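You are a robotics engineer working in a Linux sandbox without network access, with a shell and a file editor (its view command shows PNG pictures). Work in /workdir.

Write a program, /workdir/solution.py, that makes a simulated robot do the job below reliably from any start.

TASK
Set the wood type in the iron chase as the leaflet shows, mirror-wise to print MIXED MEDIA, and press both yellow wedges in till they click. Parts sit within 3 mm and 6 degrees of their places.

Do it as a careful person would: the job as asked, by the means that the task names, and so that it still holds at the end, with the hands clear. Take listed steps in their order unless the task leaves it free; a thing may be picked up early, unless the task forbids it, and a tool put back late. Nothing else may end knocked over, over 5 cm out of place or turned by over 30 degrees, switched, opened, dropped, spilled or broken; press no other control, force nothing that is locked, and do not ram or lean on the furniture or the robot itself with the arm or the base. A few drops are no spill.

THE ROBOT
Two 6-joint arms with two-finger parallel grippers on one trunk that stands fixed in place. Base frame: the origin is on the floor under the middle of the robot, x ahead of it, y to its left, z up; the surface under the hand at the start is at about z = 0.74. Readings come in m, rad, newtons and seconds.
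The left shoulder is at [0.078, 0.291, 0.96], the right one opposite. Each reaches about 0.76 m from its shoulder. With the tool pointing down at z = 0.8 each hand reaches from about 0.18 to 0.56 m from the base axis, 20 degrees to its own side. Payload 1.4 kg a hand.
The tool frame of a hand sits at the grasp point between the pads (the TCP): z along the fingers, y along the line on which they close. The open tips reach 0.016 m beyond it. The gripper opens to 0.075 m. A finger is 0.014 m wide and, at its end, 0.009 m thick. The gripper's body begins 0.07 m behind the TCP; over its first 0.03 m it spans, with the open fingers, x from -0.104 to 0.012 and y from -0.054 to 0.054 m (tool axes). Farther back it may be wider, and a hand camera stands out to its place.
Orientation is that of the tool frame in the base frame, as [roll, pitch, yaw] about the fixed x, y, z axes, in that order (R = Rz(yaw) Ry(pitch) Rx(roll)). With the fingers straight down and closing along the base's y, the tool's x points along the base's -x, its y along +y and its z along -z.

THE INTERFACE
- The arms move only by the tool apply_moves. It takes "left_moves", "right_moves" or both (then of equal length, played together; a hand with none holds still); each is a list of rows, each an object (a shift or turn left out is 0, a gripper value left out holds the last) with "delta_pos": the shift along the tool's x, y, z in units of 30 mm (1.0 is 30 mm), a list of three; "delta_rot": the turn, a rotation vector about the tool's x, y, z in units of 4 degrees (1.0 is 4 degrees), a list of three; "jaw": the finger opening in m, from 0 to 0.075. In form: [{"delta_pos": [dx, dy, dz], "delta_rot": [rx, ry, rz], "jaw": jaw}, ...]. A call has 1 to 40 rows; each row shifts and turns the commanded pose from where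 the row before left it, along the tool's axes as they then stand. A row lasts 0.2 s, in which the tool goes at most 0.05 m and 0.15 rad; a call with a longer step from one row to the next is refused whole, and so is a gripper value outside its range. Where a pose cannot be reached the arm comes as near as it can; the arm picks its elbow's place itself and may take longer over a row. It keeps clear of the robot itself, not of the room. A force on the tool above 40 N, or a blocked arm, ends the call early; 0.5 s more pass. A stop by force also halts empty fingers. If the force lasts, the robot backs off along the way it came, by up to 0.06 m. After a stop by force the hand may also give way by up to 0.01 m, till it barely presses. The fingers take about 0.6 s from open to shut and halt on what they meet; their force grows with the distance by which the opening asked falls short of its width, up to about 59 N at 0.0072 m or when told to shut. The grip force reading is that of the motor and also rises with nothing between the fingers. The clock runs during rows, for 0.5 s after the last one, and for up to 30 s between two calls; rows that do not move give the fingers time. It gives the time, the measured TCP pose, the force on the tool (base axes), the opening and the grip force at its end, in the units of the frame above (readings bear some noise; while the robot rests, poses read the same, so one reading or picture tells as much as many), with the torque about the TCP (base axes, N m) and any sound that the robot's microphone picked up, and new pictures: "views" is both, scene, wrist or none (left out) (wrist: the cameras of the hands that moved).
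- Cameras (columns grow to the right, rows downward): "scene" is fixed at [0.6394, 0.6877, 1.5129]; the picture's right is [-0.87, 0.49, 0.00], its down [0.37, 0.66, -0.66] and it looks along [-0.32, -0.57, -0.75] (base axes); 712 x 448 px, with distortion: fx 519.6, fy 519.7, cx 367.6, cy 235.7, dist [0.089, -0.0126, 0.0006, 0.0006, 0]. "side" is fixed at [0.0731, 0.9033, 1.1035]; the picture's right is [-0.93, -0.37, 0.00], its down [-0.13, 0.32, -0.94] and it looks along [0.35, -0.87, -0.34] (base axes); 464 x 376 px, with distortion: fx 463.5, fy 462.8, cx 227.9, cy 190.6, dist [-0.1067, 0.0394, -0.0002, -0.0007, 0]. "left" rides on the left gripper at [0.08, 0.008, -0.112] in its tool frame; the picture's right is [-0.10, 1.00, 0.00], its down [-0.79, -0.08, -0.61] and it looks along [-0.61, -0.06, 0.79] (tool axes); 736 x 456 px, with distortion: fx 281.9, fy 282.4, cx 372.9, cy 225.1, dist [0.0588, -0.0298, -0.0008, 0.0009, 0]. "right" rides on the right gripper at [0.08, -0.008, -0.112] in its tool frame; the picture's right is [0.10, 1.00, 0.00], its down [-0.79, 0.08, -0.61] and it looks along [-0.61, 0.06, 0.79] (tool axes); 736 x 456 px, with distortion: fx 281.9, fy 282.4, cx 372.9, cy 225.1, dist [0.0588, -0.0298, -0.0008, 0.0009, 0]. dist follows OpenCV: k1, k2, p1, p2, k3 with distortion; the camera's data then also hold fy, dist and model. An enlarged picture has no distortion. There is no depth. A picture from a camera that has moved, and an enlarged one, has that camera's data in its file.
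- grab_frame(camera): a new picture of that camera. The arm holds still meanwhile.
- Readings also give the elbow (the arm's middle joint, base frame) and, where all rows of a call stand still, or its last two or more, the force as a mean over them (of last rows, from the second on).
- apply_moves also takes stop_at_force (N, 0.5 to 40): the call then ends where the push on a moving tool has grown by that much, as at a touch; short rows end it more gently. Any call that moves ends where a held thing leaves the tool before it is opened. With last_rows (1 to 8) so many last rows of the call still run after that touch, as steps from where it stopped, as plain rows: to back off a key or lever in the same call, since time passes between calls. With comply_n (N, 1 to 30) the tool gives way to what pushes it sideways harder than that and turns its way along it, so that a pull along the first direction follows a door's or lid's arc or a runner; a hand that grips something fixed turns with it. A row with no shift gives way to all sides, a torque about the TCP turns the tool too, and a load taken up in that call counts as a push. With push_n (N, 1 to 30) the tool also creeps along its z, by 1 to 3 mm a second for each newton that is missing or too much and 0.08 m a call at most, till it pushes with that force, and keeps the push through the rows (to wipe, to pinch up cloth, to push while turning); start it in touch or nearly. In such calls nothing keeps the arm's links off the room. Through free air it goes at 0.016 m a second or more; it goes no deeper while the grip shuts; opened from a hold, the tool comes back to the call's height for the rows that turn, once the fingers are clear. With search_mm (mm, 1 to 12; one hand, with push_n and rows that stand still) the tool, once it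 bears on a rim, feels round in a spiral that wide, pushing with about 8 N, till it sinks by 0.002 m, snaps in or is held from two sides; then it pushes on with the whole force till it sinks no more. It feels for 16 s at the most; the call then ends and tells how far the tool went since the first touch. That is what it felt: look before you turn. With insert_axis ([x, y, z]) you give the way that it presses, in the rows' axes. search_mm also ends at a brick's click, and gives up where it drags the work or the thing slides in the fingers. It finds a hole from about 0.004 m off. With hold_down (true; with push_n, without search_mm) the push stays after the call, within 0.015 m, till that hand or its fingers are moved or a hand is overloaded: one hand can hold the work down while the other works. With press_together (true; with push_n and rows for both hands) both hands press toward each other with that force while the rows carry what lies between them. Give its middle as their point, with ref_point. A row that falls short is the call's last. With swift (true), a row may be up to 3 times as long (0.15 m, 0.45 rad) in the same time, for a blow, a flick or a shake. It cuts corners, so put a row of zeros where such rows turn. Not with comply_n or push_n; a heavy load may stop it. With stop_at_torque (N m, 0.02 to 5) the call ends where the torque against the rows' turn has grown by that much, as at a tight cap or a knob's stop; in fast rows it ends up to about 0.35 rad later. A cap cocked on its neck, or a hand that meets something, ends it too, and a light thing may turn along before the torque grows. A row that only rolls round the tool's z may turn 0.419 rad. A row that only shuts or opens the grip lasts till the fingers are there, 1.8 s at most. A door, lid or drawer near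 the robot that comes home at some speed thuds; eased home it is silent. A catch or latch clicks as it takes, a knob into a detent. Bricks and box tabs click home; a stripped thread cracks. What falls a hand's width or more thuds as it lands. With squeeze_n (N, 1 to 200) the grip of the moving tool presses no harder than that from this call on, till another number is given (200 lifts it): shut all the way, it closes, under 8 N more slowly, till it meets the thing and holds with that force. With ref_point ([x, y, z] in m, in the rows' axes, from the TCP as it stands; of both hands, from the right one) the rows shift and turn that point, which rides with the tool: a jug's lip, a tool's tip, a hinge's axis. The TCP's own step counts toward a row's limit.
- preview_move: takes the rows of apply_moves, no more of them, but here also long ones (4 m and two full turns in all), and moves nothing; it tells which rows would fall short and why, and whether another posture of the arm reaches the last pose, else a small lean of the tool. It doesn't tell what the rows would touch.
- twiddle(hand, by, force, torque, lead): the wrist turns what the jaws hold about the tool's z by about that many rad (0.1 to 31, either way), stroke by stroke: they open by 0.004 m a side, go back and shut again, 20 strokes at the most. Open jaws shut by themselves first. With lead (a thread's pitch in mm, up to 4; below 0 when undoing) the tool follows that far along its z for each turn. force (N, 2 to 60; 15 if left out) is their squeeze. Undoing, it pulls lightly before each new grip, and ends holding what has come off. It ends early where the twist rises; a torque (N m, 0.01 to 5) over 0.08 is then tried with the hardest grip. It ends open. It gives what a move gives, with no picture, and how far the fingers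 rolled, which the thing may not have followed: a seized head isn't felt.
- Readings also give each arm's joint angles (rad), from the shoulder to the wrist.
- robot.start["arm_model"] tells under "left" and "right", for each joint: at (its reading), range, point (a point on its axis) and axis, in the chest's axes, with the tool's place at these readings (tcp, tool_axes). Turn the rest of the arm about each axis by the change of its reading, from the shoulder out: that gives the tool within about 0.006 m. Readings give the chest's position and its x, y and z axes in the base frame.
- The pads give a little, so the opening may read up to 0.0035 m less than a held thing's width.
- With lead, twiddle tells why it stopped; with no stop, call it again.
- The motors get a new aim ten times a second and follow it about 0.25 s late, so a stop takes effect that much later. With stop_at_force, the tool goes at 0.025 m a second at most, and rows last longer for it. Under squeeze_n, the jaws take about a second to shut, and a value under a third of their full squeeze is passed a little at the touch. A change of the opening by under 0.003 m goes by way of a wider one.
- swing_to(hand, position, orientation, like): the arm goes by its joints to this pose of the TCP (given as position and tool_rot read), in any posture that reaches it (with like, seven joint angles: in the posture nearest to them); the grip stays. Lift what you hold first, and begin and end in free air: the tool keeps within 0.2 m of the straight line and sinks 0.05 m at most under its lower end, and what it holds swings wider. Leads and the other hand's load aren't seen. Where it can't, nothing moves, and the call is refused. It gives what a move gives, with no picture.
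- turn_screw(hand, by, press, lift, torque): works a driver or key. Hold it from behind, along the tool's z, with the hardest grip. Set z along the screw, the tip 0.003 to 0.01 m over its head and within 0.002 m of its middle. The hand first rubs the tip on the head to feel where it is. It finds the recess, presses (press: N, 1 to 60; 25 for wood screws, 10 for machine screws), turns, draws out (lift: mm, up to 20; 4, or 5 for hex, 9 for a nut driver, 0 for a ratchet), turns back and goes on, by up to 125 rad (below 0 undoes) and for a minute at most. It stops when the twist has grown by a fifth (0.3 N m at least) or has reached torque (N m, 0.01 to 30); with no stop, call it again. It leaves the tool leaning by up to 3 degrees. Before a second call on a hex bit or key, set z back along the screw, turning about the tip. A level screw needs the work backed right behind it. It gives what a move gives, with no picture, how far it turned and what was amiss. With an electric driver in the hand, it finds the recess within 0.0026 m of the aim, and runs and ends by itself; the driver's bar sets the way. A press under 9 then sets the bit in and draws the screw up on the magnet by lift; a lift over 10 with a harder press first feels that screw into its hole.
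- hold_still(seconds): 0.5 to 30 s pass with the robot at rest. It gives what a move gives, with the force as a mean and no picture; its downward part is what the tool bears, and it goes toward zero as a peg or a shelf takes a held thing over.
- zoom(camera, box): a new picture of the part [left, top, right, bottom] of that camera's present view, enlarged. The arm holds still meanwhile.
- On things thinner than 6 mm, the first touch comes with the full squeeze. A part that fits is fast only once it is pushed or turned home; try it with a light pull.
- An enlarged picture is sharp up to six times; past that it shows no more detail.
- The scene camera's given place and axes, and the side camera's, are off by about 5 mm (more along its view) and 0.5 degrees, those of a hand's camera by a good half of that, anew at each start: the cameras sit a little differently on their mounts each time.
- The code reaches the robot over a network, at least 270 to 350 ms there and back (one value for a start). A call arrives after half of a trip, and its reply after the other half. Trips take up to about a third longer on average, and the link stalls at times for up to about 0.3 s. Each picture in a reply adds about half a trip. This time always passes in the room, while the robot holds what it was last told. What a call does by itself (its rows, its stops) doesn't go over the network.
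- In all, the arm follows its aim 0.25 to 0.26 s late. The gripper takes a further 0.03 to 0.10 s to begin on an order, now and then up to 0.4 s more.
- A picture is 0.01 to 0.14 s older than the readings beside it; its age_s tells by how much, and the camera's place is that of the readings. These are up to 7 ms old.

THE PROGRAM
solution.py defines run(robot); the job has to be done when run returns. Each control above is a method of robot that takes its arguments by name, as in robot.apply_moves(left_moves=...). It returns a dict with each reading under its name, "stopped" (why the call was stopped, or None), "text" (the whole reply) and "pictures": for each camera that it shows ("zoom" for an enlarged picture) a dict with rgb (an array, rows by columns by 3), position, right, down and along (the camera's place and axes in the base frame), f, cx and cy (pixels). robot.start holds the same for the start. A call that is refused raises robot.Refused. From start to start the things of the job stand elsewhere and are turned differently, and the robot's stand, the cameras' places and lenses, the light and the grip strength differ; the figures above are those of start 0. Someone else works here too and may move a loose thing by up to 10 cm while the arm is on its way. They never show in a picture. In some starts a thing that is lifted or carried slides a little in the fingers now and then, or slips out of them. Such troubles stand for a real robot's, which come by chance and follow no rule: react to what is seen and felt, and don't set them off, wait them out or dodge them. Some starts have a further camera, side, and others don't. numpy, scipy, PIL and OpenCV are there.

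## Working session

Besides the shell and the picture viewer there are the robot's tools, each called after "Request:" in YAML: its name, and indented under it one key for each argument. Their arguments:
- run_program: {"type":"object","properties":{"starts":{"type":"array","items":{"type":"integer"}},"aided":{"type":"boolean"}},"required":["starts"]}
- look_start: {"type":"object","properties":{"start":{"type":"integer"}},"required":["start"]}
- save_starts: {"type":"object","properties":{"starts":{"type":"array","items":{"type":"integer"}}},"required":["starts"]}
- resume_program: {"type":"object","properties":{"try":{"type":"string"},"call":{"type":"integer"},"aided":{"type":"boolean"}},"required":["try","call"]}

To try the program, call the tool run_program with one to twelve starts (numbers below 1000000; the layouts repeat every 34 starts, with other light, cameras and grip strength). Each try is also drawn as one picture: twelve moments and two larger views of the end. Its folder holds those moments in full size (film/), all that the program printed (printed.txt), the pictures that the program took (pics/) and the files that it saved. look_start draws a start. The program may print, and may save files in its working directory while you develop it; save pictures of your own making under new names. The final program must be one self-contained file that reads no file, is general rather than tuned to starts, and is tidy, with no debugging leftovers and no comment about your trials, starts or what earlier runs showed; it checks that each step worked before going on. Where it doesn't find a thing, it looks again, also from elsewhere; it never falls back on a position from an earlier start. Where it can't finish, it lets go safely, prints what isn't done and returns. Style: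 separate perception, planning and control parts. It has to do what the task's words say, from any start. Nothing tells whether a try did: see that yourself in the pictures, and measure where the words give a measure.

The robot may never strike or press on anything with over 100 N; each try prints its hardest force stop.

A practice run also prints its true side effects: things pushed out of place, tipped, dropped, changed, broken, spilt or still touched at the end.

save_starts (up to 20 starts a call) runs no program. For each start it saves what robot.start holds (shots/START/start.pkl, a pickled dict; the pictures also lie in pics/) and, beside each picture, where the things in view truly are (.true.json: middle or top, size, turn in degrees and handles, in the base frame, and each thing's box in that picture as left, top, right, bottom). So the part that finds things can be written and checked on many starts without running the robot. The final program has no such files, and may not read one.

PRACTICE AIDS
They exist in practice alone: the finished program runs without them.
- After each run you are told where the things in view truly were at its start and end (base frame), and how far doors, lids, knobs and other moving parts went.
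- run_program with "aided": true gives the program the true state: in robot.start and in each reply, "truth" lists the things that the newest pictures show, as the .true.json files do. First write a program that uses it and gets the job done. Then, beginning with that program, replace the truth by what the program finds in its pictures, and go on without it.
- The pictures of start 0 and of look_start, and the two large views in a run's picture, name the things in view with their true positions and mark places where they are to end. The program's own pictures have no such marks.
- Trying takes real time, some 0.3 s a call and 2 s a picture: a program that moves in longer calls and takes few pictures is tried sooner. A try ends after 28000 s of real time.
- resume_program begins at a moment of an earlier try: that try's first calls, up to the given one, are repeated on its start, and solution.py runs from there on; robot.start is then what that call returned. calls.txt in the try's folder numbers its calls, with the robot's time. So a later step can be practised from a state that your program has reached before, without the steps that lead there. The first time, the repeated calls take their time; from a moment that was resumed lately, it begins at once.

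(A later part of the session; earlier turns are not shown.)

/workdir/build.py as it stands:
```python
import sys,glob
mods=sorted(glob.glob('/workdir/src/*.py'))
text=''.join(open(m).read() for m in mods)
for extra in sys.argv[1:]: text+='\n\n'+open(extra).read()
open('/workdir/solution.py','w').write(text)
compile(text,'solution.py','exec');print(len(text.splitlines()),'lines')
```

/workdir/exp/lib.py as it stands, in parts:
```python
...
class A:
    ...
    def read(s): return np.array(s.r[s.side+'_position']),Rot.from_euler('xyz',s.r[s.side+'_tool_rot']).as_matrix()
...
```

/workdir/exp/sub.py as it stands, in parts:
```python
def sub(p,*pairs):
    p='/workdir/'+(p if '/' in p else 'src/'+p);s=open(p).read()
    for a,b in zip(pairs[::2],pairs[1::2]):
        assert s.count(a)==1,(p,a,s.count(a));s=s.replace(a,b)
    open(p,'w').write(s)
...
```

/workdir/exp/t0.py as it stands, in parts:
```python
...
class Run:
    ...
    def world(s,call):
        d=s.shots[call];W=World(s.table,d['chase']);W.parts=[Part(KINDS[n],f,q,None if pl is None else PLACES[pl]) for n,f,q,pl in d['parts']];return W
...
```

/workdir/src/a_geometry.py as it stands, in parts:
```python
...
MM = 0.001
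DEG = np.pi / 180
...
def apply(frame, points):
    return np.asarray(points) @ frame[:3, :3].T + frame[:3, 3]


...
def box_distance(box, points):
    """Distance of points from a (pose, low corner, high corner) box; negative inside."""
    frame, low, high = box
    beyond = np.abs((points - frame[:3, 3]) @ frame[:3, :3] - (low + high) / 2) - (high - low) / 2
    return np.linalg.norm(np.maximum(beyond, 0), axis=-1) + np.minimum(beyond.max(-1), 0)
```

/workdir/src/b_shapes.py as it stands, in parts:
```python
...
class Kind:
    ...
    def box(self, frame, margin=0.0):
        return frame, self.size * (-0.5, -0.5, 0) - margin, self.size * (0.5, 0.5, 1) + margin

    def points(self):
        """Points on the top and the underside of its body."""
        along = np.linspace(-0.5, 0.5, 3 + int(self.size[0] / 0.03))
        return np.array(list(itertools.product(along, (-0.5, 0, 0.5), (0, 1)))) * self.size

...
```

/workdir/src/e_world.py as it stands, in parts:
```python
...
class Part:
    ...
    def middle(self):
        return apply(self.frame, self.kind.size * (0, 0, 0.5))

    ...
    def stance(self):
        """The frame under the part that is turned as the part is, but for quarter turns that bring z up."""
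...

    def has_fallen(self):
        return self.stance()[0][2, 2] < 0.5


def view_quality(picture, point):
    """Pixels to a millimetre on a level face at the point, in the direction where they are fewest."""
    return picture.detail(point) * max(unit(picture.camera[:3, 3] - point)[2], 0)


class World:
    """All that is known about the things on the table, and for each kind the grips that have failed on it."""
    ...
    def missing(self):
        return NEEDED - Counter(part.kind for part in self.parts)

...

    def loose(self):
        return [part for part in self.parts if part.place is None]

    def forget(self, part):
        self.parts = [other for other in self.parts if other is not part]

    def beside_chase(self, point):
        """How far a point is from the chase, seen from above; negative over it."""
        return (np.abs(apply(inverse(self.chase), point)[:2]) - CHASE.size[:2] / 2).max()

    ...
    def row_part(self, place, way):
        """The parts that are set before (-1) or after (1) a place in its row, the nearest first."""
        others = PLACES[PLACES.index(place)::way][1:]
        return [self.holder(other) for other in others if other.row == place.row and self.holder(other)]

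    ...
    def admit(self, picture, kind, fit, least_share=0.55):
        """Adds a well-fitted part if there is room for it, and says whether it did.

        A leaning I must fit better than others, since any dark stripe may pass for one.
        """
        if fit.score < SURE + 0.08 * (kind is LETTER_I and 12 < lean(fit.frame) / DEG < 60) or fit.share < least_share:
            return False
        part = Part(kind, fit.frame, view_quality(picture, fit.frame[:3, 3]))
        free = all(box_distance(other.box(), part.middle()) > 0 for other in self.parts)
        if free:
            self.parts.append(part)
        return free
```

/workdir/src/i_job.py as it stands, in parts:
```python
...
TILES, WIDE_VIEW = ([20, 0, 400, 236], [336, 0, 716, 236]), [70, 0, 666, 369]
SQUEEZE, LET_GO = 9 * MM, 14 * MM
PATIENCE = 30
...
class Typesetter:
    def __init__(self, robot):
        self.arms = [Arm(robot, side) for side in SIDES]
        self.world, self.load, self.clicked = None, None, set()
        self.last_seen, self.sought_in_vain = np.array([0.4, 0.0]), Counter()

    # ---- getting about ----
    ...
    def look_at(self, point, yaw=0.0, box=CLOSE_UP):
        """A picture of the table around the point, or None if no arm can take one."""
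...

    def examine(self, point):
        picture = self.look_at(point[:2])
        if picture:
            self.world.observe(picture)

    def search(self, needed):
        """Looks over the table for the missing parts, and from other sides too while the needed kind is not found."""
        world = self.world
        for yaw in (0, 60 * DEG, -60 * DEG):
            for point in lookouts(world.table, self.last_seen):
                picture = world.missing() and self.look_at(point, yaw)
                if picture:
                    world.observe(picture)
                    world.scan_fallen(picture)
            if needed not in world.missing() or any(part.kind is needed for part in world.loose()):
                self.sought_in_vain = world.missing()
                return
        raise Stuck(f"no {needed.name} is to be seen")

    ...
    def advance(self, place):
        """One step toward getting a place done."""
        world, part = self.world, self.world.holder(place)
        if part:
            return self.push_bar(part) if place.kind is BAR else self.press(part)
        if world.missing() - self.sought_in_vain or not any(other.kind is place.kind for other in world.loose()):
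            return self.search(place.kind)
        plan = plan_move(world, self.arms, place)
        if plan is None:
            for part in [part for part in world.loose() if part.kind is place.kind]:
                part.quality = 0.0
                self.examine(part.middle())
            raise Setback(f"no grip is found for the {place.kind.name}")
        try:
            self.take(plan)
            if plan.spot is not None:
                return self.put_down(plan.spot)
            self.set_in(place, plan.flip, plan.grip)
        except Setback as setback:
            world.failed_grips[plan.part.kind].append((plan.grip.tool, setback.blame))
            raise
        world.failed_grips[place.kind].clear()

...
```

```bash
cd /workdir; cat src/g_planning.py
```

```text
# ======================================================================================
# Planning: the room around the hand
# ======================================================================================

PLATFORM = (np.eye(4), np.array([-0.3, -0.45, 0.5]), np.array([0.166, 0.45, 0.862]))
PLATFORM_TOP = np.reshape(np.meshgrid(np.linspace(0.05, 0.176, 8), np.linspace(-0.45, 0.45, 46), 0.862), (3, -1)).T
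HOVER, CARRY = 42 * MM, 46 * MM
PITCHES, FLATTEST_VIEW = np.arange(-35, 51, 5) * DEG, 37 * DEG


def clearance(tools, points, boxes):
    """For each tool pose, the least distance between points that ride on the tool and the boxes."""
    least = np.full(len(tools), 0.05)
    placed = points @ tools[:, :3, :3].transpose(0, 2, 1) + tools[:, None, :3, 3]
    extent = np.linalg.norm(points, axis=1).max()
    for box in boxes:
        near = box_distance(box, tools[:, :3, 3]) < extent + 0.02
        if near.any():
            least[near] = np.minimum(least[near], box_distance(box, placed[near]).min(1))
    return least


def shortfall(margin, ample):
    """A cost that is nil with an ample margin, one with none left, and endless below that."""
    return np.where(margin < 0, np.inf, np.maximum(1 - margin / ample, 0) ** 2)


def reach_strain(arm, tools, slack=0.0):
    """What it costs to come this near to the limits of the joints; slack (0 to 1) uses up the reserves."""
    joints, stretch = solve(arm.side, tools)
    readings, reserve = np.abs(joints - arm.offsets), 1 - slack
    return (shortfall(stretch - 4 * MM - reserve * 6 * MM, 25 * MM)
            + shortfall(PITCH_LIMIT - readings[:, 3] - (1 + 2 * reserve) * DEG, 6 * DEG)
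            + shortfall(ROLL_LIMIT - readings[:, 5] - (1.5 + 3 * reserve) * DEG, 8 * DEG))


def strain(arm, tools, gap, world, boxes, slack=0.0):
    """The cost of each tool pose, for its reach and for the room around the hand."""
    cost = reach_strain(arm, tools, slack)
    within, points = np.isfinite(cost), hand_points(gap)
    tools, fingers, body = tools[within], points[:-FAR_POINTS], points[-FAR_POINTS:]
    lowest = (tools[:, 2, :3] @ body.T).min(1) + tools[:, 2, 3] - MAT_TOP
    cost[within] += (shortfall(clearance(tools, points, [PLATFORM]) - (1 - 2 * slack) * 4 * MM, 15 * MM)
                     + shortfall(clearance(tools, points, [world.table.stand]) - (1 - slack) * 5 * MM, 25 * MM)
                     + shortfall(lowest - 10 * MM, 15 * MM)
                     + shortfall(clearance(tools, body, boxes) - (1 - slack) * 3 * MM, 15 * MM)
                     + shortfall(clearance(tools, fingers, boxes) + slack * 2 * MM, 5 * MM))
    return cost


def out_of_sight(tools, points):
    """For each tool pose, whether the robot's platform keeps the hand's camera from seeing around its point."""
    eyes = tools[:, :3, :3] @ CAMERA + tools[:, :3, 3]
    return behind_boxes(points - 0.02 * X + np.zeros_like(eyes), eyes, [(shift(0.01), *PLATFORM[1:])])


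def drawn_back(arm, tool, back, height):
    return pose(unit(np.r_[shoulder(arm.side)[:2] - tool[:2, 3], 0]) * back + Z * height) @ tool


def route(arm, start, end, points, world, boxes):
    """Poses that lead to the end so that the points, which ride on the tool, keep clear of everything."""
    def cost(way):
        tools = np.array([tool for a, b in zip([start] + way, way) for tool in between(arm.side, a, b, 0.02)])
        lowest = (tools[:, 2, :3] @ points.T).min(1) + tools[:, 2, 3] - MAT_TOP
        room = np.array([clearance(tools, points, [world.table.stand]) / (30 * MM), (lowest - 20 * MM) / (18 * MM),
                         clearance(tools, points, [PLATFORM]) / (15 * MM), clearance(tools, points, boxes) / (14 * MM)])
        return (np.maximum(1 - room, 0) ** 4).sum() * 20 + 0.1 * len(tools)

    ways = [[end]]
    for back, height in ((0, 0.03), (0.04, 0.02), (0.08, 0.05), (0, 0.08), (0.15, 0.1)):
        vias = np.array([drawn_back(arm, tool, back, height) for tool in (start, end)])
        vias = list(vias[np.isfinite(reach_strain(arm, vias, 1.0))])
        ways += [[via, end] for via in vias] + [vias + [end]]
    return min(ways, key=cost)


def easiest(arms, options, cost_of):
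    """The arm and the option that cost least, or None if none is possible."""
    costs = np.array([cost_of(arm) for arm in arms])
    row, number = np.unravel_index(costs.argmin(), costs.shape)
    return (arms[row], options[number]) if np.isfinite(costs.min()) else None


def plan_poke(world, arms, points, boxes, yaws=(0, 90, 180, 270)):
    """An arm, and its tool's pose over the origin, with which the shut fingertips reach points of the chase."""
    ways = list(itertools.product(np.array(yaws) * DEG, PITCHES))
    options = np.array([upright(0, 0, 0, yaw, pitch) @ pose(-FINGERTIP) for yaw, pitch in ways])
    tools = [world.chase @ pose(point) @ options for point in points]
    drawback = np.array([(pitch / (25 * DEG)) ** 2 for _, pitch in ways])
    return easiest(arms, options, lambda arm: drawback + reach_strain(arm, raised(tools[0], HOVER), 0.5)
                   + sum(strain(arm, tool, 0, world, boxes, 0.5) for tool in tools))


def viewpoint(world, arms, point, yaw):
    """An arm and a tool pose for a good look at a point of the table, if possible from this direction."""
    ways = np.array(list(itertools.product(np.arange(-80, 81, 20) * DEG, np.arange(0, 31, 10) * DEG, (0.017, 0.06))))
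    options = np.array([upright(*point, MAT_TOP, way, pitch) @ shift(back, 0, -0.135) for way, pitch, back in ways])
    drawback = np.abs(ways - (yaw, 0, 0)) @ (1, 1.5, 8) + 4 * out_of_sight(options, np.r_[point, MAT_TOP])
    return easiest(arms, options, lambda arm: drawback + strain(arm, options, WIDEST, world, [], -1.0)
                   - SIDES[arm.side] * point[1])


def lookouts(table, first):
    """Points from whose views the whole table is seen, starting at the first one and going on to the nearest."""
    left = [apply(table.mat, (x, y, 0))[:2] for x in (-0.1, 0.09) for y in (-0.4, -0.2, 0, 0.2, 0.4)]
    points = [np.array(first)]
    while left:
        points.append(left.pop(int(np.argmin([np.linalg.norm(point - points[-1]) for point in left]))))
    return points


# ======================================================================================
# Planning: grips, and ways into the chase
# ======================================================================================

@dataclass
class Grip:
    """A tool pose in a part's frame, the width it grips, the opening it comes with, its drawback,
    and how far a slant lowers one of the open fingers."""
    tool: np.ndarray
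    width: float
    opening: float
    cost: float = 0.0
    dip: float = 0.0

    def squared(self, kind):
        """The grip as it is once the part has turned square to the pads."""
        return Grip(inverse(squared_up(inverse(self.tool), kind)), self.width, self.opening)

    def suits_chase(self):
        """Whether the fingers come from above, on the part's front and back and near its middle."""
        return abs(self.tool[1, 1]) > 0.98 and self.tool[2, 2] < -0.6 and abs(apply(self.tool, FINGERTIP)[0]) < 20 * MM


def grips_on(part, slants=(0,)):
    """Fingertip grips from above on a part as it lies; a slant leans the hand toward one of its fingers."""
    (stance, size), grips = part.stance(), []
    styles = [(0, 8, 4.5), (0, 6, 4.5)] + [(slant * DEG, 6 if slant else 8, 8) for slant in slants]
    for quarter in range(4):
        length, width = size[:2] if quarter % 2 == 0 else size[1::-1]
        offsets = (0, 14, -14, 40, -40, 70, -70) if length > 0.1 else (0, 4, -4)
        for pitch, offset, (slant, depth, room) in itertools.product(PITCHES, offsets, styles if width < 0.05 else []):
            sunk = (depth - 3 * abs(np.sin(pitch))) * MM + abs(np.sin(slant)) * width / 2
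            tool = (stance @ turn(Z, quarter * np.pi / 2) @ shift(offset * MM, 0, size[2] - sunk) @ turn(X, slant)
                    @ upright(0, 0, 0, 0, pitch) @ pose(-FINGERTIP))
            drawback = ((pitch / (32 * DEG)) ** 2 + abs(slant) / (8 * DEG) + abs(offset) / (length / MM) * 2
                        + (16 - room - depth) / 9)
            opening = width + 2 * room * MM
            grips.append(Grip(tool, width, opening, drawback, abs(np.sin(slant)) * opening / 2))
    return grips


def grip_costs(arm, frames, grips, world, boxes, slack=0.0):
    """The cost of taking (or leaving) a part with each grip (rows) at each of the poses (columns).

    The shut fingers must not catch a neighbour along with the part.
    """
    costs = np.zeros((len(grips), len(frames)))
    for width, opening in {(grip.width, grip.opening) for grip in grips}:
        rows = [number for number, grip in enumerate(grips) if (grip.width, grip.opening) == (width, opening)]
        tools = (frames[None] @ np.array([grips[row].tool for row in rows])[:, None]).reshape(-1, 4, 4)
        cost = strain(arm, tools, opening, world, boxes, slack) + reach_strain(arm, raised(tools, CARRY), slack) / 2
        cost += sum(out_of_sight(raised(tools, height), tools[:, :3, 3] - 0.02 * Z) for height in (16 * MM, HOVER))
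        within, fingers = np.isfinite(cost), hand_points(width)[:-FAR_POINTS]
        cost[within] += shortfall(clearance(tools[within], fingers, boxes) - (1 - slack) * MM, 2 * MM)
        costs[rows] = cost.reshape(len(rows), -1)
    return costs


def taking_costs(arm, part, grips, world, slack):
    costs = grip_costs(arm, part.frame[None], grips, world, world.obstacles(part), slack)[:, 0]
    for tool, blame in world.failed_grips[part.kind]:
        costs += [blame * (mismatch(grip.tool, tool) < 20 * MM) for grip in grips]
    return costs + [grip.cost for grip in grips]


def way_in(world, place, lift=0.0):
    """Poses of a part in the chase's frame: above its place, entered, and then feeling its way home.

    The part goes in a little off the corner, with the edge that leads held low where its lane is
    tight, slides up against wall and neighbour, levels out and settles on the floor.  A wedge
    first closes its row up from above the rim.  All but the last pose lie higher by the lift.
    """
    width, depth, _ = place.kind.size
    level, back = place.frame, -7 - min(world.lag(place) / MM, 8)
    tilted = level @ about((0, depth / 2, 0), turn(X, -10 * DEG))
    if place.kind is BAR:
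        level = shift(y=-17 * MM) @ level
        tilted = level @ about((width / 2, 0, 0), turn(Y, 4 * DEG))
        steps = [(-8, 0, 28, tilted), (-8, 0, 3, tilted), (7, 0, 3, tilted), (7, 0, 2, level), (4, 0, -4, level)]
    elif place.kind is WEDGE:
        steps = [(back, -1, 29, level), (back, -1, 15, level), (8, -1, 15, level), (-1, -6, 14, tilted),
                 (-1, -6, 6, tilted), (-1, 5, 5, tilted), (-1, 4, 4, level), (-1, -1, -5, level)]
    elif place.row == "near" or world.holder(BAR_PLACE):
        steps = [(back, -6, 29, tilted), (back, -6, 5, tilted), (back + 1, 5, 5, tilted), (-4, 4, 6, level),
                 (11, -1, 6, level), (11, -2, -4, level)]
    else:
        steps = [(back, -7, 29, level), (back, -7, 4, level), (-2, 3, 4, level), (11, 4, 5, level), (11, 6, -3, level)]
    return [shift(x * MM, y * MM, z * MM + lift * (z > 0)) @ frame for x, y, z, frame in steps]


def setting_costs(arm, place, flip, grips, world, but, slack=0.0):
    """The cost of setting a part in its place with each grip; flip turns it, if it looks the same so.

    A hand pitched far forward costs extra, since its camera then sees the chase too flatly.
    """
    way = world.chase @ np.array(way_in(world, place)) @ flip
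    home = raised(way[-1] if place.kind is BAR else world.chase @ place.frame @ flip, 4 * MM)
    costs = np.full(len(grips), np.inf)
    rows = [number for number, grip in enumerate(grips) if grip.suits_chase()]
    if rows:
        tools = np.array([grips[row].tool for row in rows])
        costs[rows] = strain(arm, home @ tools, grips[rows[0]].width + 2 * MM, world, world.obstacles(but), slack)
        costs[rows] += 2.5 * (tools[:, 2, 2] > -np.cos(FLATTEST_VIEW))
        for frame in (*way[:-1], raised(way[0], 10 * MM)):
            costs[rows] += reach_strain(arm, frame @ tools, slack) / len(way)
    return costs


def tipped(part, grip):
    """A fallen part's pose over the origin once the hand has pitched it most of a quarter turn nearer
    to upright, so that it drops into that stance; None if this grip cannot do it."""
    lying = inverse(part.stance()[0])
    for axis in np.outer((1, -1), (lying @ grip.tool)[:3, 1]):
        way = turn(axis, 78 * DEG) @ lying
        if way[2, 2] > lying[2, 2] + 0.5 and (way @ grip.tool)[2, 2] < -np.cos(46 * DEG):
            points = apply(way, part.kind.points())
            return shift(*-points.mean(0)[:2], -points[:, 2].min()) @ way
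    return None


# ======================================================================================
# Planning: the next move of a part
# ======================================================================================

@dataclass
class Plan:
    """How one arm moves a part: into its place (with a flip), or else to a spot on the mat."""
    cost: float
    part: Part
    arm: Linkage = None
    grip: Grip = None
    flip: np.ndarray = None
    spot: np.ndarray = None


def free_spots(world, part, clear):
    """Level poses on the mat at which a part, in its present stance, would have this much room around it."""
    xs, ys = (np.arange(-half + 0.04, half - 0.035, 0.035) for half in world.table.half)
    frames = np.array([world.table.mat @ shift(x, y) @ turn(Z, angle * DEG)
                       for x in xs for y in ys for angle in range(0, 360, 20)])
    edge = np.c_[rectangle(*part.stance()[1][:2]), np.full(4, 10 * MM)]
    edge = np.vstack([edge + share * (np.roll(edge, 1, 0) - edge) for share in np.arange(0, 1, 0.25)])
    corners = edge @ frames[:, :3, :3].transpose(0, 2, 1) + frames[:, None, :3, 3]
    frames = frames[world.table.inset(corners).min(1) > 15 * MM]
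    frames = frames[clearance(frames, edge, world.obstacles(part)) > clear]
    return frames[np.linspace(0, len(frames) - 1, min(len(frames), 700)).astype(int)]


def cheapest(grips, costs, count):
    """A few cheap grips that differ from each other in their direction, with their costs."""
    chosen = []
    for number in np.argsort(costs):
        if np.isfinite(costs[number]) and len(chosen) < count and all(
                mismatch(grip.tool, grips[number].tool) > 13 * MM for grip, _ in chosen):
            chosen.append((grips[number], costs[number]))
    return chosen


def detour(world, part, spots):
    return 0.7 * sum(np.linalg.norm(spots[:, :2, 3] - frame[:2, 3], axis=1) for frame in (part.frame, world.chase))


def plan_setting(world, arms, part, place, slack):
    grips, plans = grips_on(part), []
    for arm in arms:
        taking = taking_costs(arm, part, grips, world, slack)
        for flip in flips_of(part.kind):
            costs = taking + setting_costs(arm, place, flip, grips, world, part, slack)
            plans.append(Plan(costs.min(), part, arm, grips[costs.argmin()], flip=flip))
    return min(plans, key=lambda plan: plan.cost)


def tipping_grips(part):
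    return [grip for grip in grips_on(part) if tipped(part, grip) is not None]


def plan_righting(world, arms, part, slack):
    spots, grips, best = free_spots(world, part, 26 * MM), tipping_grips(part), Plan(np.inf, part)
    for arm in arms if grips and len(spots) else []:
        for grip, cost in cheapest(grips, taking_costs(arm, part, grips, world, slack), 2):
            frames = spots @ tipped(part, grip)
            costs = grip_costs(arm, frames, [grip], world, world.obstacles(part))[0] + detour(world, part, frames)
            if cost + costs.min() < best.cost:
                best = Plan(cost + costs.min(), part, arm, grip, spot=frames[costs.argmin()])
    return best


def later_grips(world, arms, part, place, slack):
    """The (arm, grip, cost) choices by which a part could be righted or set from a handy spot."""
    grips = tipping_grips(part) if part.has_fallen() else grips_on(part)
    drawback, choices = np.array([grip.cost for grip in grips]), []
    for arm, flip in itertools.product(arms, flips_of(part.kind)):
        costs = setting_costs(arm, place, flip, grips, world, part, slack) if place else 0.0
        choices += [(arm, grip, cost) for grip, cost in cheapest(grips, costs + drawback, 5)]
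    return choices


def plan_staging(world, arms, part, place, slack):
    """The best way to move a part to a free spot from which one of the arms can go on with it."""
    boxes, best = world.obstacles(part), Plan(np.inf, part)
    spots = free_spots(world, part, (26 - 12 * slack) * MM) @ inverse(part.stance()[0])
    onward = np.full(len(spots), np.inf)
    for arm, grip, cost in later_grips(world, arms, part, place, slack) if len(spots) else []:
        onward = np.minimum(onward, cost + grip_costs(arm, spots, [grip], world, boxes)[0])
    spots, onward = spots[np.isfinite(onward)], onward[np.isfinite(onward)]
    grips = grips_on(part, (0, 10, -10, 20, -20) if slack else (0,))
    for arm in arms if len(spots) else []:
        for grip, cost in cheapest(grips, taking_costs(arm, part, grips, world, slack), 4):
            leaving = grip_costs(arm, spots, [grip.squared(part.kind)], world, boxes)[0]
            costs = cost + leaving + onward + detour(world, part, spots)
            if costs.min() < best.cost:
                best = Plan(costs.min(), part, arm, grip, spot=spots[costs.argmin()])
    return best


def plan_part(world, arms, part, place, slack):
    """The best next move for a part on its way to a place, or, with no place, merely out of the way."""
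    direct = Plan(np.inf, part)
    if part.has_fallen():
        direct, place = plan_righting(world, arms, part, slack), None
    elif place:
        direct = plan_setting(world, arms, part, place, slack)
    if direct.cost < (np.inf if part.has_fallen() else 1.5):
        return direct
    staged = plan_staging(world, arms, part, place, slack)
    staged.cost += 1.2
    return min(direct, staged, key=lambda plan: plan.cost)


def plan_move(world, arms, place):
    """The next move toward filling a place; fallen parts and parts in the way are dealt with first."""
    followers, inside = world.row_part(place, 1), world.inside()
    urgent = followers[-1:] or [part for part in world.loose() if part in inside or part.has_fallen()]
    for parts in (urgent, [] if followers else [part for part in world.loose() if part.kind is place.kind]):
        for slack in (0.0, 0.5, 1.0):
            plans = [plan_part(world, arms, part, place if part.kind is place.kind else None, slack) for part in parts]
            if any(np.isfinite(plan.cost) for plan in plans):
                return min(plans, key=lambda plan: plan.cost)
    return None


def nearest_spot(world, arm, part, grip):
    """A free spot near a part in the hand at which the arm can leave it, or None."""
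    spots = free_spots(world, part, 12 * MM) @ inverse(part.stance()[0])
    for slack in (0.3, 1.0) if len(spots) else ():
        costs = grip_costs(arm, spots, [grip], world, world.obstacles(part), slack)[0] + 4 * detour(world, part, spots)
        if np.isfinite(costs.min()):
            return spots[costs.argmin()]
    return None
```

```bash
cd /workdir; export OMP_NUM_THREADS=1 OPENBLAS_NUM_THREADS=1
python3 - <<'E'
exec(open('/workdir/exp/sub.py').read())
sub('e_world.py','''    def has_fallen(self):
        return self.stance()[0][2, 2] < 0.5
''','''    def has_fallen(self):
        return self.stance()[0][2, 2] < 0.5

    def overlaps(self, others):
        return any(box_distance(other.box(), self.middle()) <= 0 for other in others)

    def crowds(self, others):
        corners = apply(self.frame, self.kind.points())
        return any(box_distance(other.box(), corners).min() < 20 * MM for other in others)
''','''    def beside_chase(self, point):''','''    def drop_doubles(self):
        """Loose parts that take up the same room as another are one with it; the best seen is kept."""
        for part in sorted(self.loose(), key=lambda part: part.quality):
            if part.overlaps(other for other in self.parts if other is not part):
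                self.forget(part)

    def beside_chase(self, point):''','''        free = all(box_distance(other.box(), part.middle()) > 0 for other in self.parts)
        if free:
            self.parts.append(part)
        return free
''','''        if part.overlaps(self.parts):
            return False
        self.parts.append(part)
        return True
''')
sub('g_planning.py','''    """The next move toward filling a place; fallen parts and parts in the way are dealt with first."""
    followers, inside = world.row_part(place, 1), world.inside()
    urgent = followers[-1:] or [part for part in world.loose() if part in inside or part.has_fallen()]
    for parts in (urgent, [] if followers else [part for part in world.loose() if part.kind is place.kind]):
''','''    """The next move toward filling a place.

    Fallen parts and parts that lie wrongly in the chase are dealt with first.  If no part of the
    right kind can be gripped, one that crowds it is moved away.
    """
    followers, inside = world.row_part(place, 1), world.inside()
    urgent = followers[-1:] or [part for part in world.loose() if part in inside or part.has_fallen()]
    wanted = [] if followers else world.loose(place.kind)
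    crowding = [part for part in world.loose() if part not in wanted and part.crowds(wanted)]
    for parts in (urgent, wanted, crowding):
''')
sub('e_world.py','''    def loose(self):
        return [part for part in self.parts if part.place is None]
''','''    def loose(self, kind=None):
        return [part for part in self.parts if part.place is None and kind in (None, part.kind)]
''')
sub('i_job.py','''            if needed not in world.missing() or any(part.kind is needed for part in world.loose()):
''','''            if needed not in world.missing() or world.loose(needed):
''','''        if world.missing() - self.sought_in_vain or not any(other.kind is place.kind for other in world.loose()):
''','''        world.drop_doubles()
        if world.missing() - self.sought_in_vain or not world.loose(place.kind):
''','''            for part in [part for part in world.loose() if part.kind is place.kind]:
                part.quality = 0.0
                self.examine(part.middle())
''','''            for part in world.loose(place.kind):
                world.forget(part)
                self.examine(part.middle(), next(self.yaws))
''','''    def examine(self, point):
        picture = self.look_at(point[:2])
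''','''    def examine(self, point, yaw=0.0):
        picture = self.look_at(point[:2], yaw)
''','''        for yaw in (0, 60 * DEG, -60 * DEG):
''','''        for yaw in YAWS:
''','''SQUEEZE, LET_GO =''','''YAWS = (0.0, 60 * DEG, -60 * DEG)
SQUEEZE, LET_GO =''','''        self.last_seen, self.sought_in_vain = np.array([0.4, 0.0]), Counter()
''','''        self.last_seen, self.sought_in_vain, self.yaws = np.array([0.4, 0.0]), Counter(), itertools.cycle(YAWS)
''')
E
cat exp/sub.py; grep -n "def box_distance" -A10 src/a_geometry.py; grep -n "def points" -A8 src/b_shapes.py; grep -n "^class Kind" -B2 -A12 src/b_shapes.py
```

```text
def sub(p,*pairs):
    p='/workdir/'+(p if '/' in p else 'src/'+p);s=open(p).read()
    for a,b in zip(pairs[::2],pairs[1::2]):
        assert s.count(a)==1,(p,a,s.count(a));s=s.replace(a,b)
    open(p,'w').write(s)
def cut(p,a,b,new):
    p='/workdir/'+(p if '/' in p else 'src/'+p);s=open(p).read();assert s.count(a)==1,(a,s.count(a));i=s.index(a);j=s.index(b,i+1) if b else len(s)
    open(p,'w').write(s[:i]+new+s[j:])
109:def box_distance(box, points):
110-    """Distance of points from a (pose, low corner, high corner) box; negative inside."""
111-    frame, low, high = box
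112-    beyond = np.abs((points - frame[:3, 3]) @ frame[:3, :3] - (low + high) / 2) - (high - low) / 2
113-    return np.linalg.norm(np.maximum(beyond, 0), axis=-1) + np.minimum(beyond.max(-1), 0)
97:    def points(self):
98-        """Points on the top and the underside of its body."""
99-        along = np.linspace(-0.5, 0.5, 3 + int(self.size[0] / 0.03))
100-        return np.array(list(itertools.product(along, (-0.5, 0, 0.5), (0, 1)))) * self.size
101-
102-    def apart(self, frame, other):
103-        """How far its points are apart, at the most, between two poses."""
104-        return np.linalg.norm(apply(frame, self.points()) - apply(other, self.points()), axis=1).max()
105-
85-
86-@dataclass(eq=False)
87:class Kind:
88-    """A kind of part: its body's size, its edges, and the turn after which it looks the same."""
89-    name: str
90-    size: np.ndarray
91-    outline: Outline
92-    period: float
93-
94-    def box(self, frame, margin=0.0):
95-        return frame, self.size * (-0.5, -0.5, 0) - margin, self.size * (0.5, 0.5, 1) + margin
96-
97-    def points(self):
98-        """Points on the top and the underside of its body."""
99-        along = np.linspace(-0.5, 0.5, 3 + int(self.size[0] / 0.03))
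```

```bash
cd /workdir; export OMP_NUM_THREADS=1 OPENBLAS_NUM_THREADS=1; python3 build.py; time python3 exp/dry.py 13; python3 build.py exp/dev.py
```

```text
2262 lines
The type is set and both wedges have clicked.
13 rows 2773 calls 283 pics 157 cpu 25
2379 lines
real	0m26.548s
user	0m25.888s
sys	0m0.226s
```

Request:
run_program:
  starts: [13,15,38,37,39,43,48,52]
  aided: true

```text
start 13: the program ran to its end; ended at 992 s after 437 calls; force stops 0; side effects: none; picture: runs/026_start13/film.png
truly, at the start (base frame, m): iron chase middle [0.432, 0.05, 0.754], turned -90.0 degrees; letter m block middle [0.63, 0.12, 0.758], turned -89.0 degrees; letter i block middle [0.41, -0.095, 0.758], turned 106.0 degrees; letter x block middle [0.382, 0.269, 0.758], turned 61.0 degrees; letter e block middle [0.443, -0.277, 0.758], turned -86.0 degrees; letter d block middle [0.454, 0.211, 0.758], turned -97.0 degrees; red diamond block middle [0.61, -0.165, 0.758], turned -14.0 degrees; blue star block middle [0.323, 0.127, 0.756], turned -43.0 degrees; letter m block middle [0.565, 0.325, 0.758], turned 48.0 degrees; letter e block middle [0.349, -0.232, 0.758], turned -102.0 degrees; letter d block middle [0.313, -0.005, 0.755], turned -51.0 degrees; letter i block middle [0.377, -0.32, 0.758], turned 96.0 degrees; letter a block middle [0.458, 0.429, 0.758], turned -50.0 degrees; spacing bar middle [0.538, -0.219, 0.752], turned 86.0 degrees; yellow wedge middle [0.602, -0.092, 0.756], turned 93.0 degrees; yellow wedge middle [0.437, -0.387, 0.75], turned 85.0 degrees
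truly, at the end (base frame, m): iron chase middle [0.433, 0.049, 0.754], turned -90.0 degrees; letter m block middle [0.403, 0.005, 0.763], turned -90.0 degrees; letter i block middle [0.462, 0.0, 0.763], turned 90.0 degrees; letter x block middle [0.462, 0.024, 0.763], turned -90.0 degrees; letter e block middle [0.403, 0.035, 0.763], turned -90.0 degrees; letter d block middle [0.462, 0.078, 0.763], turned -90.0 degrees; red diamond block middle [0.462, 0.109, 0.763], turned 90.0 degrees; blue star block middle [0.403, -0.029, 0.763], turned 90.0 degrees; letter m block middle [0.462, -0.026, 0.763], turned -90.0 degrees; letter e block middle [0.462, 0.051, 0.763], turned -90.0 degrees; letter d block middle [0.403, 0.062, 0.763], turned -90.0 degrees; letter i block middle [0.403, 0.084, 0.763], turned -90.0 degrees; letter a block middle [0.403, 0.109, 0.763], turned -90.0 degrees; spacing bar middle [0.433, 0.049, 0.757], turned 90.0 degrees; yellow wedge middle [0.403, 0.135, 0.762], turned 91.0 degrees; yellow wedge middle [0.462, 0.135, 0.762], turned -90.0 degrees
Setback: the yellow wedge lies otherwise than thought.
The type is set and both wedges have clicked.

start 15: the program ran to its end; ended at 1017 s after 457 calls; force stops 0; side effects: none; picture: runs/026_start15/film.png
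truly, at the start (base frame, m): iron chase middle [0.403, -0.076, 0.754], turned -89.0 degrees; letter m block middle [0.566, 0.23, 0.758], turned 180.0 degrees; letter i block middle [0.478, -0.393, 0.758], turned 174.0 degrees; letter x block middle [0.492, 0.293, 0.758], turned 70.0 degrees; letter e block middle [0.508, -0.167, 0.758], turned -123.0 degrees; letter d block middle [0.465, 0.163, 0.758], turned -87.0 degrees; red diamond block middle [0.622, -0.377, 0.758], turned 82.0 degrees; blue star block middle [0.555, -0.41, 0.758], turned -87.0 degrees; letter m block middle [0.365, 0.318, 0.758], turned 163.0 degrees; letter e block middle [0.555, -0.325, 0.758], turned -88.0 degrees; letter d block middle [0.306, 0.168, 0.757], turned -35.0 degrees; letter i block middle [0.31, -0.267, 0.756], turned -84.0 degrees; letter a block middle [0.359, 0.254, 0.758], turned -31.0 degrees; spacing bar middle [0.524, -0.029, 0.752], turned 105.0 degrees; yellow wedge middle [0.393, 0.165, 0.756], turned -155.0 degrees; yellow wedge middle [0.423, -0.439, 0.756], turned -12.0 degrees
truly, at the end (base frame, m): iron chase middle [0.404, -0.077, 0.754], turned -89.0 degrees; letter m block middle [0.376, -0.122, 0.763], turned -89.0 degrees; letter i block middle [0.374, -0.043, 0.763], turned -89.0 degrees; letter x block middle [0.434, -0.102, 0.763], turned -89.0 degrees; letter e block middle [0.434, -0.075, 0.763], turned -89.0 degrees; letter d block middle [0.433, -0.048, 0.763], turned -89.0 degrees; red diamond block middle [0.432, -0.017, 0.763], turned -89.0 degrees; blue star block middle [0.376, -0.156, 0.763], turned 91.0 degrees; letter m block middle [0.435, -0.152, 0.763], turned -89.0 degrees; letter e block middle [0.375, -0.092, 0.763], turned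 -89.0 degrees; letter d block middle [0.374, -0.065, 0.763], turned -89.0 degrees; letter i block middle [0.435, -0.126, 0.763], turned 91.0 degrees; letter a block middle [0.373, -0.018, 0.763], turned -89.0 degrees; spacing bar middle [0.404, -0.077, 0.757], turned 91.0 degrees; yellow wedge middle [0.432, 0.009, 0.762], turned 91.0 degrees; yellow wedge middle [0.373, 0.008, 0.762], turned 91.0 degrees
Setback: the letter E is not where it was.
Setback: the letter M has slipped from the fingers.
The type is set and both wedges have clicked.

start 38: the program ran to its end; ended at 997 s after 462 calls; force stops 0; side effects: none; picture: runs/026_start38/film.png
truly, at the start (base frame, m): iron chase middle [0.415, 0.005, 0.754], turned 88.0 degrees; letter m block middle [0.489, 0.392, 0.758], turned -103.0 degrees; letter i block middle [0.504, -0.326, 0.758], turned 39.0 degrees; letter x block middle [0.371, 0.171, 0.758], turned -96.0 degrees; letter e block middle [0.553, -0.074, 0.758], turned -85.0 degrees; letter d block middle [0.584, 0.36, 0.758], turned -17.0 degrees; red diamond block middle [0.337, -0.257, 0.758], turned 143.0 degrees; blue star block middle [0.308, -0.015, 0.752], turned 103.0 degrees; letter m block middle [0.335, 0.357, 0.758], turned 105.0 degrees; letter e block middle [0.517, 0.127, 0.758], turned 15.0 degrees; letter d block middle [0.397, 0.288, 0.758], turned 19.0 degrees; letter i block middle [0.607, -0.132, 0.758], turned -141.0 degrees; letter a block middle [0.593, 0.285, 0.758], turned -105.0 degrees; spacing bar middle [0.589, 0.131, 0.752], turned -91.0 degrees; yellow wedge middle [0.632, 0.171, 0.756], turned -54.0 degrees; yellow wedge middle [0.557, -0.315, 0.756], turned 94.0 degrees
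truly, at the end (base frame, m): iron chase middle [0.415, 0.005, 0.754], turned 88.0 degrees; letter m block middle [0.446, 0.049, 0.763], turned 88.0 degrees; letter i block middle [0.387, 0.056, 0.763], turned 88.0 degrees; letter x block middle [0.386, 0.032, 0.763], turned -92.0 degrees; letter e block middle [0.445, 0.019, 0.763], turned 88.0 degrees; letter d block middle [0.444, -0.008, 0.763], turned 88.0 degrees; red diamond block middle [0.383, -0.053, 0.763], turned -92.0 degrees; blue star block middle [0.447, 0.083, 0.763], turned 88.0 degrees; letter m block middle [0.388, 0.082, 0.763], turned 88.0 degrees; letter e block middle [0.385, 0.005, 0.763], turned 88.0 degrees; letter d block middle [0.384, -0.022, 0.763], turned 88.0 degrees; letter i block middle [0.443, -0.03, 0.763], turned -92.0 degrees; letter a block middle [0.442, -0.055, 0.763], turned 88.0 degrees; spacing bar middle [0.415, 0.006, 0.757], turned -93.0 degrees; yellow wedge middle [0.441, -0.081, 0.762], turned -91.0 degrees; yellow wedge middle [0.382, -0.079, 0.762], turned 88.0 degrees
Setback: the spacing bar lies otherwise than thought.
Setback: the fingers do not get around the spacing bar.
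The type is set and both wedges have clicked.

start 37: the program ran to its end; ended at 807 s after 387 calls; force stops 0; side effects: none; picture: runs/026_start37/film.png
truly, at the start (base frame, m): iron chase middle [0.291, -0.005, 0.754], turned 74.0 degrees; letter m block middle [0.332, 0.255, 0.758], turned 169.0 degrees; letter i block middle [0.42, 0.009, 0.758], turned 6.0 degrees; letter x block middle [0.516, 0.137, 0.758], turned -115.0 degrees; letter e block middle [0.301, -0.171, 0.758], turned 142.0 degrees; letter d block middle [0.394, 0.371, 0.758], turned 119.0 degrees; red diamond block middle [0.499, -0.132, 0.758], turned 49.0 degrees; blue star block middle [0.232, -0.315, 0.758], turned -48.0 degrees; letter m block middle [0.22, 0.253, 0.757], turned 108.0 degrees; letter e block middle [0.449, -0.298, 0.758], turned -145.0 degrees; letter d block middle [0.279, 0.327, 0.758], turned -42.0 degrees; letter i block middle [0.237, -0.241, 0.758], turned -95.0 degrees; letter a block middle [0.421, 0.124, 0.758], turned -98.0 degrees; spacing bar middle [0.468, 0.004, 0.752], turned -89.0 degrees; yellow wedge middle [0.508, 0.191, 0.756], turned 76.0 degrees; yellow wedge middle [0.336, -0.342, 0.756], turned 22.0 degrees
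truly, at the end (base frame, m): iron chase middle [0.291, -0.004, 0.754], turned 74.0 degrees; letter m block middle [0.284, 0.077, 0.763], turned 74.0 degrees; letter i block middle [0.277, 0.051, 0.763], turned -106.0 degrees; letter x block middle [0.27, 0.029, 0.763], turned -106.0 degrees; letter e block middle [0.262, 0.002, 0.763], turned 74.0 degrees; letter d block middle [0.255, -0.023, 0.763], turned 74.0 degrees; red diamond block middle [0.247, -0.053, 0.763], turned 74.0 degrees; blue star block middle [0.341, 0.063, 0.763], turned 74.0 degrees; letter m block middle [0.332, 0.03, 0.763], turned 74.0 degrees; letter e block middle [0.324, 0.001, 0.763], turned 74.0 degrees; letter d block middle [0.316, -0.024, 0.763], turned 74.0 degrees; letter i block middle [0.31, -0.046, 0.763], turned -106.0 degrees; letter a block middle [0.302, -0.07, 0.763], turned 74.0 degrees; spacing bar middle [0.291, -0.004, 0.757], turned -106.0 degrees; yellow wedge middle [0.296, -0.095, 0.762], turned 74.0 degrees; yellow wedge middle [0.239, -0.079, 0.762], turned 74.0 degrees
The type is set and both wedges have clicked.

start 39: the program ran to its end; ended at 934 s after 434 calls; force stops 0; side effects: none; picture: runs/026_start39/film.png
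truly, at the start (base frame, m): iron chase middle [0.382, 0.05, 0.754], turned -90.0 degrees; letter m block middle [0.258, 0.229, 0.752], turned -14.0 degrees; letter i block middle [0.484, -0.345, 0.757], turned 136.0 degrees; letter x block middle [0.369, 0.463, 0.752], turned 179.0 degrees; letter e block middle [0.48, -0.275, 0.758], turned -100.0 degrees; letter d block middle [0.477, 0.219, 0.758], turned -30.0 degrees; red diamond block middle [0.415, -0.33, 0.758], turned 94.0 degrees; blue star block middle [0.405, 0.2, 0.758], turned 14.0 degrees; letter m block middle [0.277, 0.109, 0.757], turned 90.0 degrees; letter e block middle [0.353, -0.1, 0.758], turned -112.0 degrees; letter d block middle [0.286, 0.395, 0.758], turned -102.0 degrees; letter i block middle [0.556, -0.213, 0.758], turned 61.0 degrees; letter a block middle [0.527, 0.293, 0.758], turned -8.0 degrees; spacing bar middle [0.498, 0.014, 0.752], turned -78.0 degrees; yellow wedge middle [0.478, 0.436, 0.756], turned -83.0 degrees; yellow wedge middle [0.552, -0.11, 0.756], turned -19.0 degrees
truly, at the end (base frame, m): iron chase middle [0.382, 0.05, 0.754], turned -90.0 degrees; letter m block middle [0.412, -0.026, 0.763], turned -90.0 degrees; letter i block middle [0.412, 0.0, 0.763], turned -90.0 degrees; letter x block middle [0.412, 0.024, 0.763], turned 90.0 degrees; letter e block middle [0.353, 0.035, 0.763], turned -90.0 degrees; letter d block middle [0.412, 0.078, 0.763], turned -90.0 degrees; red diamond block middle [0.412, 0.109, 0.763], turned -90.0 degrees; blue star block middle [0.353, -0.029, 0.763], turned -90.0 degrees; letter m block middle [0.353, 0.005, 0.763], turned -90.0 degrees; letter e block middle [0.412, 0.051, 0.763], turned -90.0 degrees; letter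 d block middle [0.353, 0.062, 0.763], turned -90.0 degrees; letter i block middle [0.353, 0.084, 0.763], turned 90.0 degrees; letter a block middle [0.354, 0.109, 0.763], turned -90.0 degrees; spacing bar middle [0.383, 0.049, 0.757], turned -90.0 degrees; yellow wedge middle [0.412, 0.135, 0.762], turned 90.0 degrees; yellow wedge middle [0.353, 0.135, 0.762], turned 90.0 degrees
The type is set and both wedges have clicked.

start 43: the program ran to its end; ended at 885 s after 421 calls; force stops 0; side effects: none; picture: runs/026_start43/film.png
truly, at the start (base frame, m): iron chase middle [0.332, -0.05, 0.754], turned -90.0 degrees; letter m block middle [0.212, 0.201, 0.755], turned 93.0 degrees; letter i block middle [0.393, -0.251, 0.758], turned 22.0 degrees; letter x block middle [0.35, 0.18, 0.758], turned -33.0 degrees; letter e block middle [0.222, -0.269, 0.756], turned 33.0 degrees; letter d block middle [0.299, 0.254, 0.758], turned 4.0 degrees; red diamond block middle [0.499, -0.356, 0.758], turned -27.0 degrees; blue star block middle [0.29, -0.453, 0.756], turned -43.0 degrees; letter m block middle [0.234, 0.101, 0.758], turned -178.0 degrees; letter e block middle [0.236, -0.349, 0.758], turned -52.0 degrees; letter d block middle [0.27, 0.171, 0.758], turned -105.0 degrees; letter i block middle [0.209, -0.188, 0.752], turned -67.0 degrees; letter a block middle [0.506, 0.12, 0.758], turned -122.0 degrees; spacing bar middle [0.467, -0.013, 0.752], turned -83.0 degrees; yellow wedge middle [0.504, 0.238, 0.756], turned -167.0 degrees; yellow wedge middle [0.487, -0.251, 0.756], turned 97.0 degrees
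truly, at the end (base frame, m): iron chase middle [0.333, -0.051, 0.754], turned -90.0 degrees; letter m block middle [0.303, -0.095, 0.763], turned -90.0 degrees; letter i block middle [0.362, -0.1, 0.763], turned 90.0 degrees; letter x block middle [0.362, -0.076, 0.763], turned -90.0 degrees; letter e block middle [0.303, -0.065, 0.763], turned -90.0 degrees; letter d block middle [0.362, -0.022, 0.763], turned -90.0 degrees; red diamond block middle [0.362, 0.009, 0.763], turned 90.0 degrees; blue star block middle [0.303, -0.129, 0.763], turned 90.0 degrees; letter m block middle [0.362, -0.126, 0.763], turned -90.0 degrees; letter e block middle [0.362, -0.049, 0.763], turned -90.0 degrees; letter d block middle [0.303, -0.038, 0.763], turned -90.0 degrees; letter i block middle [0.303, -0.016, 0.763], turned -90.0 degrees; letter a block middle [0.303, 0.009, 0.763], turned -90.0 degrees; spacing bar middle [0.333, -0.051, 0.757], turned -90.0 degrees; yellow wedge middle [0.303, 0.035, 0.762], turned 91.0 degrees; yellow wedge middle [0.362, 0.035, 0.762], turned -90.0 degrees
The type is set and both wedges have clicked.

start 48: the program ran to its end; ended at 839 s after 370 calls; force stops 0; side effects: none; picture: runs/026_start48/film.png
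truly, at the start (base frame, m): iron chase middle [0.354, 0.005, 0.754], turned -180.0 degrees; letter m block middle [0.517, 0.21, 0.758], turned 75.0 degrees; letter i block middle [0.55, -0.364, 0.758], turned 62.0 degrees; letter x block middle [0.332, 0.308, 0.758], turned -51.0 degrees; letter e block middle [0.57, -0.131, 0.758], turned 142.0 degrees; letter d block middle [0.382, 0.15, 0.758], turned 139.0 degrees; red diamond block middle [0.347, -0.23, 0.758], turned 166.0 degrees; blue star block middle [0.467, -0.208, 0.758], turned -90.0 degrees; letter m block middle [0.253, 0.25, 0.752], turned 93.0 degrees; letter e block middle [0.266, -0.162, 0.755], turned -83.0 degrees; letter d block middle [0.583, -0.07, 0.758], turned 18.0 degrees; letter i block middle [0.381, -0.173, 0.758], turned -149.0 degrees; letter a block middle [0.527, 0.286, 0.758], turned -133.0 degrees; spacing bar middle [0.527, 0.0, 0.752], turned -88.0 degrees; yellow wedge middle [0.43, 0.384, 0.756], turned -176.0 degrees; yellow wedge middle [0.455, -0.157, 0.756], turned -38.0 degrees
truly, at the end (base frame, m): iron chase middle [0.353, 0.005, 0.754], turned -180.0 degrees; letter m block middle [0.309, 0.034, 0.763], turned -180.0 degrees; letter i block middle [0.388, 0.034, 0.763], turned -180.0 degrees; letter x block middle [0.328, -0.025, 0.763], turned 0.0 degrees; letter e block middle [0.339, 0.034, 0.763], turned -180.0 degrees; letter d block middle [0.382, -0.025, 0.763], turned 180.0 degrees; red diamond block middle [0.413, -0.025, 0.763], turned 180.0 degrees; blue star block middle [0.275, 0.034, 0.763], turned 0.0 degrees; letter m block middle [0.278, -0.025, 0.763], turned -180.0 degrees; letter e block middle [0.355, -0.025, 0.763], turned -180.0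 degrees; letter d block middle [0.366, 0.034, 0.763], turned -180.0 degrees; letter i block middle [0.304, -0.025, 0.763], turned -180.0 degrees; letter a block middle [0.413, 0.034, 0.763], turned -180.0 degrees; spacing bar middle [0.353, 0.004, 0.757], turned 0.0 degrees; yellow wedge middle [0.439, 0.034, 0.762], turned -180.0 degrees; yellow wedge middle [0.439, -0.025, 0.762], turned 0.0 degrees
Setback: the spacing bar is not where it was.
The type is set and both wedges have clicked.

start 52: the program ran to its end; ended at 1128 s after 488 calls; force stops 0; side effects: none; picture: runs/026_start52/film.png
truly, at the start (base frame, m): iron chase middle [0.476, 0.149, 0.754], turned -91.0 degrees; letter m block middle [0.585, 0.176, 0.758], turned 60.0 degrees; letter i block middle [0.369, 0.223, 0.756], turned 29.0 degrees; letter x block middle [0.361, 0.161, 0.755], turned -108.0 degrees; letter e block middle [0.624, -0.03, 0.758], turned -39.0 degrees; letter d block middle [0.462, 0.297, 0.758], turned 4.0 degrees; red diamond block middle [0.397, -0.092, 0.758], turned 141.0 degrees; blue star block middle [0.58, 0.098, 0.758], turned 137.0 degrees; letter m block middle [0.497, 0.378, 0.758], turned 150.0 degrees; letter e block middle [0.543, -0.259, 0.752], turned -93.0 degrees; letter d block middle [0.641, 0.242, 0.758], turned -161.0 degrees; letter i block middle [0.676, 0.099, 0.758], turned -176.0 degrees; letter a block middle [0.413, 0.307, 0.758], turned -15.0 degrees; spacing bar middle [0.638, 0.373, 0.752], turned 93.0 degrees; yellow wedge middle [0.441, 0.537, 0.756], turned 153.0 degrees; yellow wedge middle [0.525, -0.099, 0.756], turned -147.0 degrees
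truly, at the end (base frame, m): iron chase middle [0.476, 0.149, 0.754], turned -91.0 degrees; letter m block middle [0.447, 0.104, 0.763], turned -91.0 degrees; letter i block middle [0.505, 0.099, 0.763], turned -91.0 degrees; letter x block middle [0.505, 0.123, 0.763], turned 89.0 degrees; letter e block middle [0.447, 0.135, 0.763], turned -91.0 degrees; letter d block middle [0.506, 0.177, 0.763], turned -91.0 degrees; red diamond block middle [0.506, 0.208, 0.763], turned 89.0 degrees; blue star block middle [0.446, 0.071, 0.763], turned 89.0 degrees; letter m block middle [0.505, 0.073, 0.763], turned -91.0 degrees; letter e block middle [0.506, 0.15, 0.763], turned -91.0 degrees; letter d block middle [0.447, 0.161, 0.763], turned -91.0 degrees; letter i block middle [0.447, 0.184, 0.763], turned 89.0 degrees; letter a block middle [0.448, 0.209, 0.763], turned -91.0 degrees; spacing bar middle [0.476, 0.148, 0.757], turned 89.0 degrees; yellow wedge middle [0.506, 0.234, 0.762], turned -91.0 degrees; yellow wedge middle [0.448, 0.235, 0.762], turned -91.0 degrees
Setback: the spacing bar lies otherwise than thought.
The type is set and both wedges have clicked.
```

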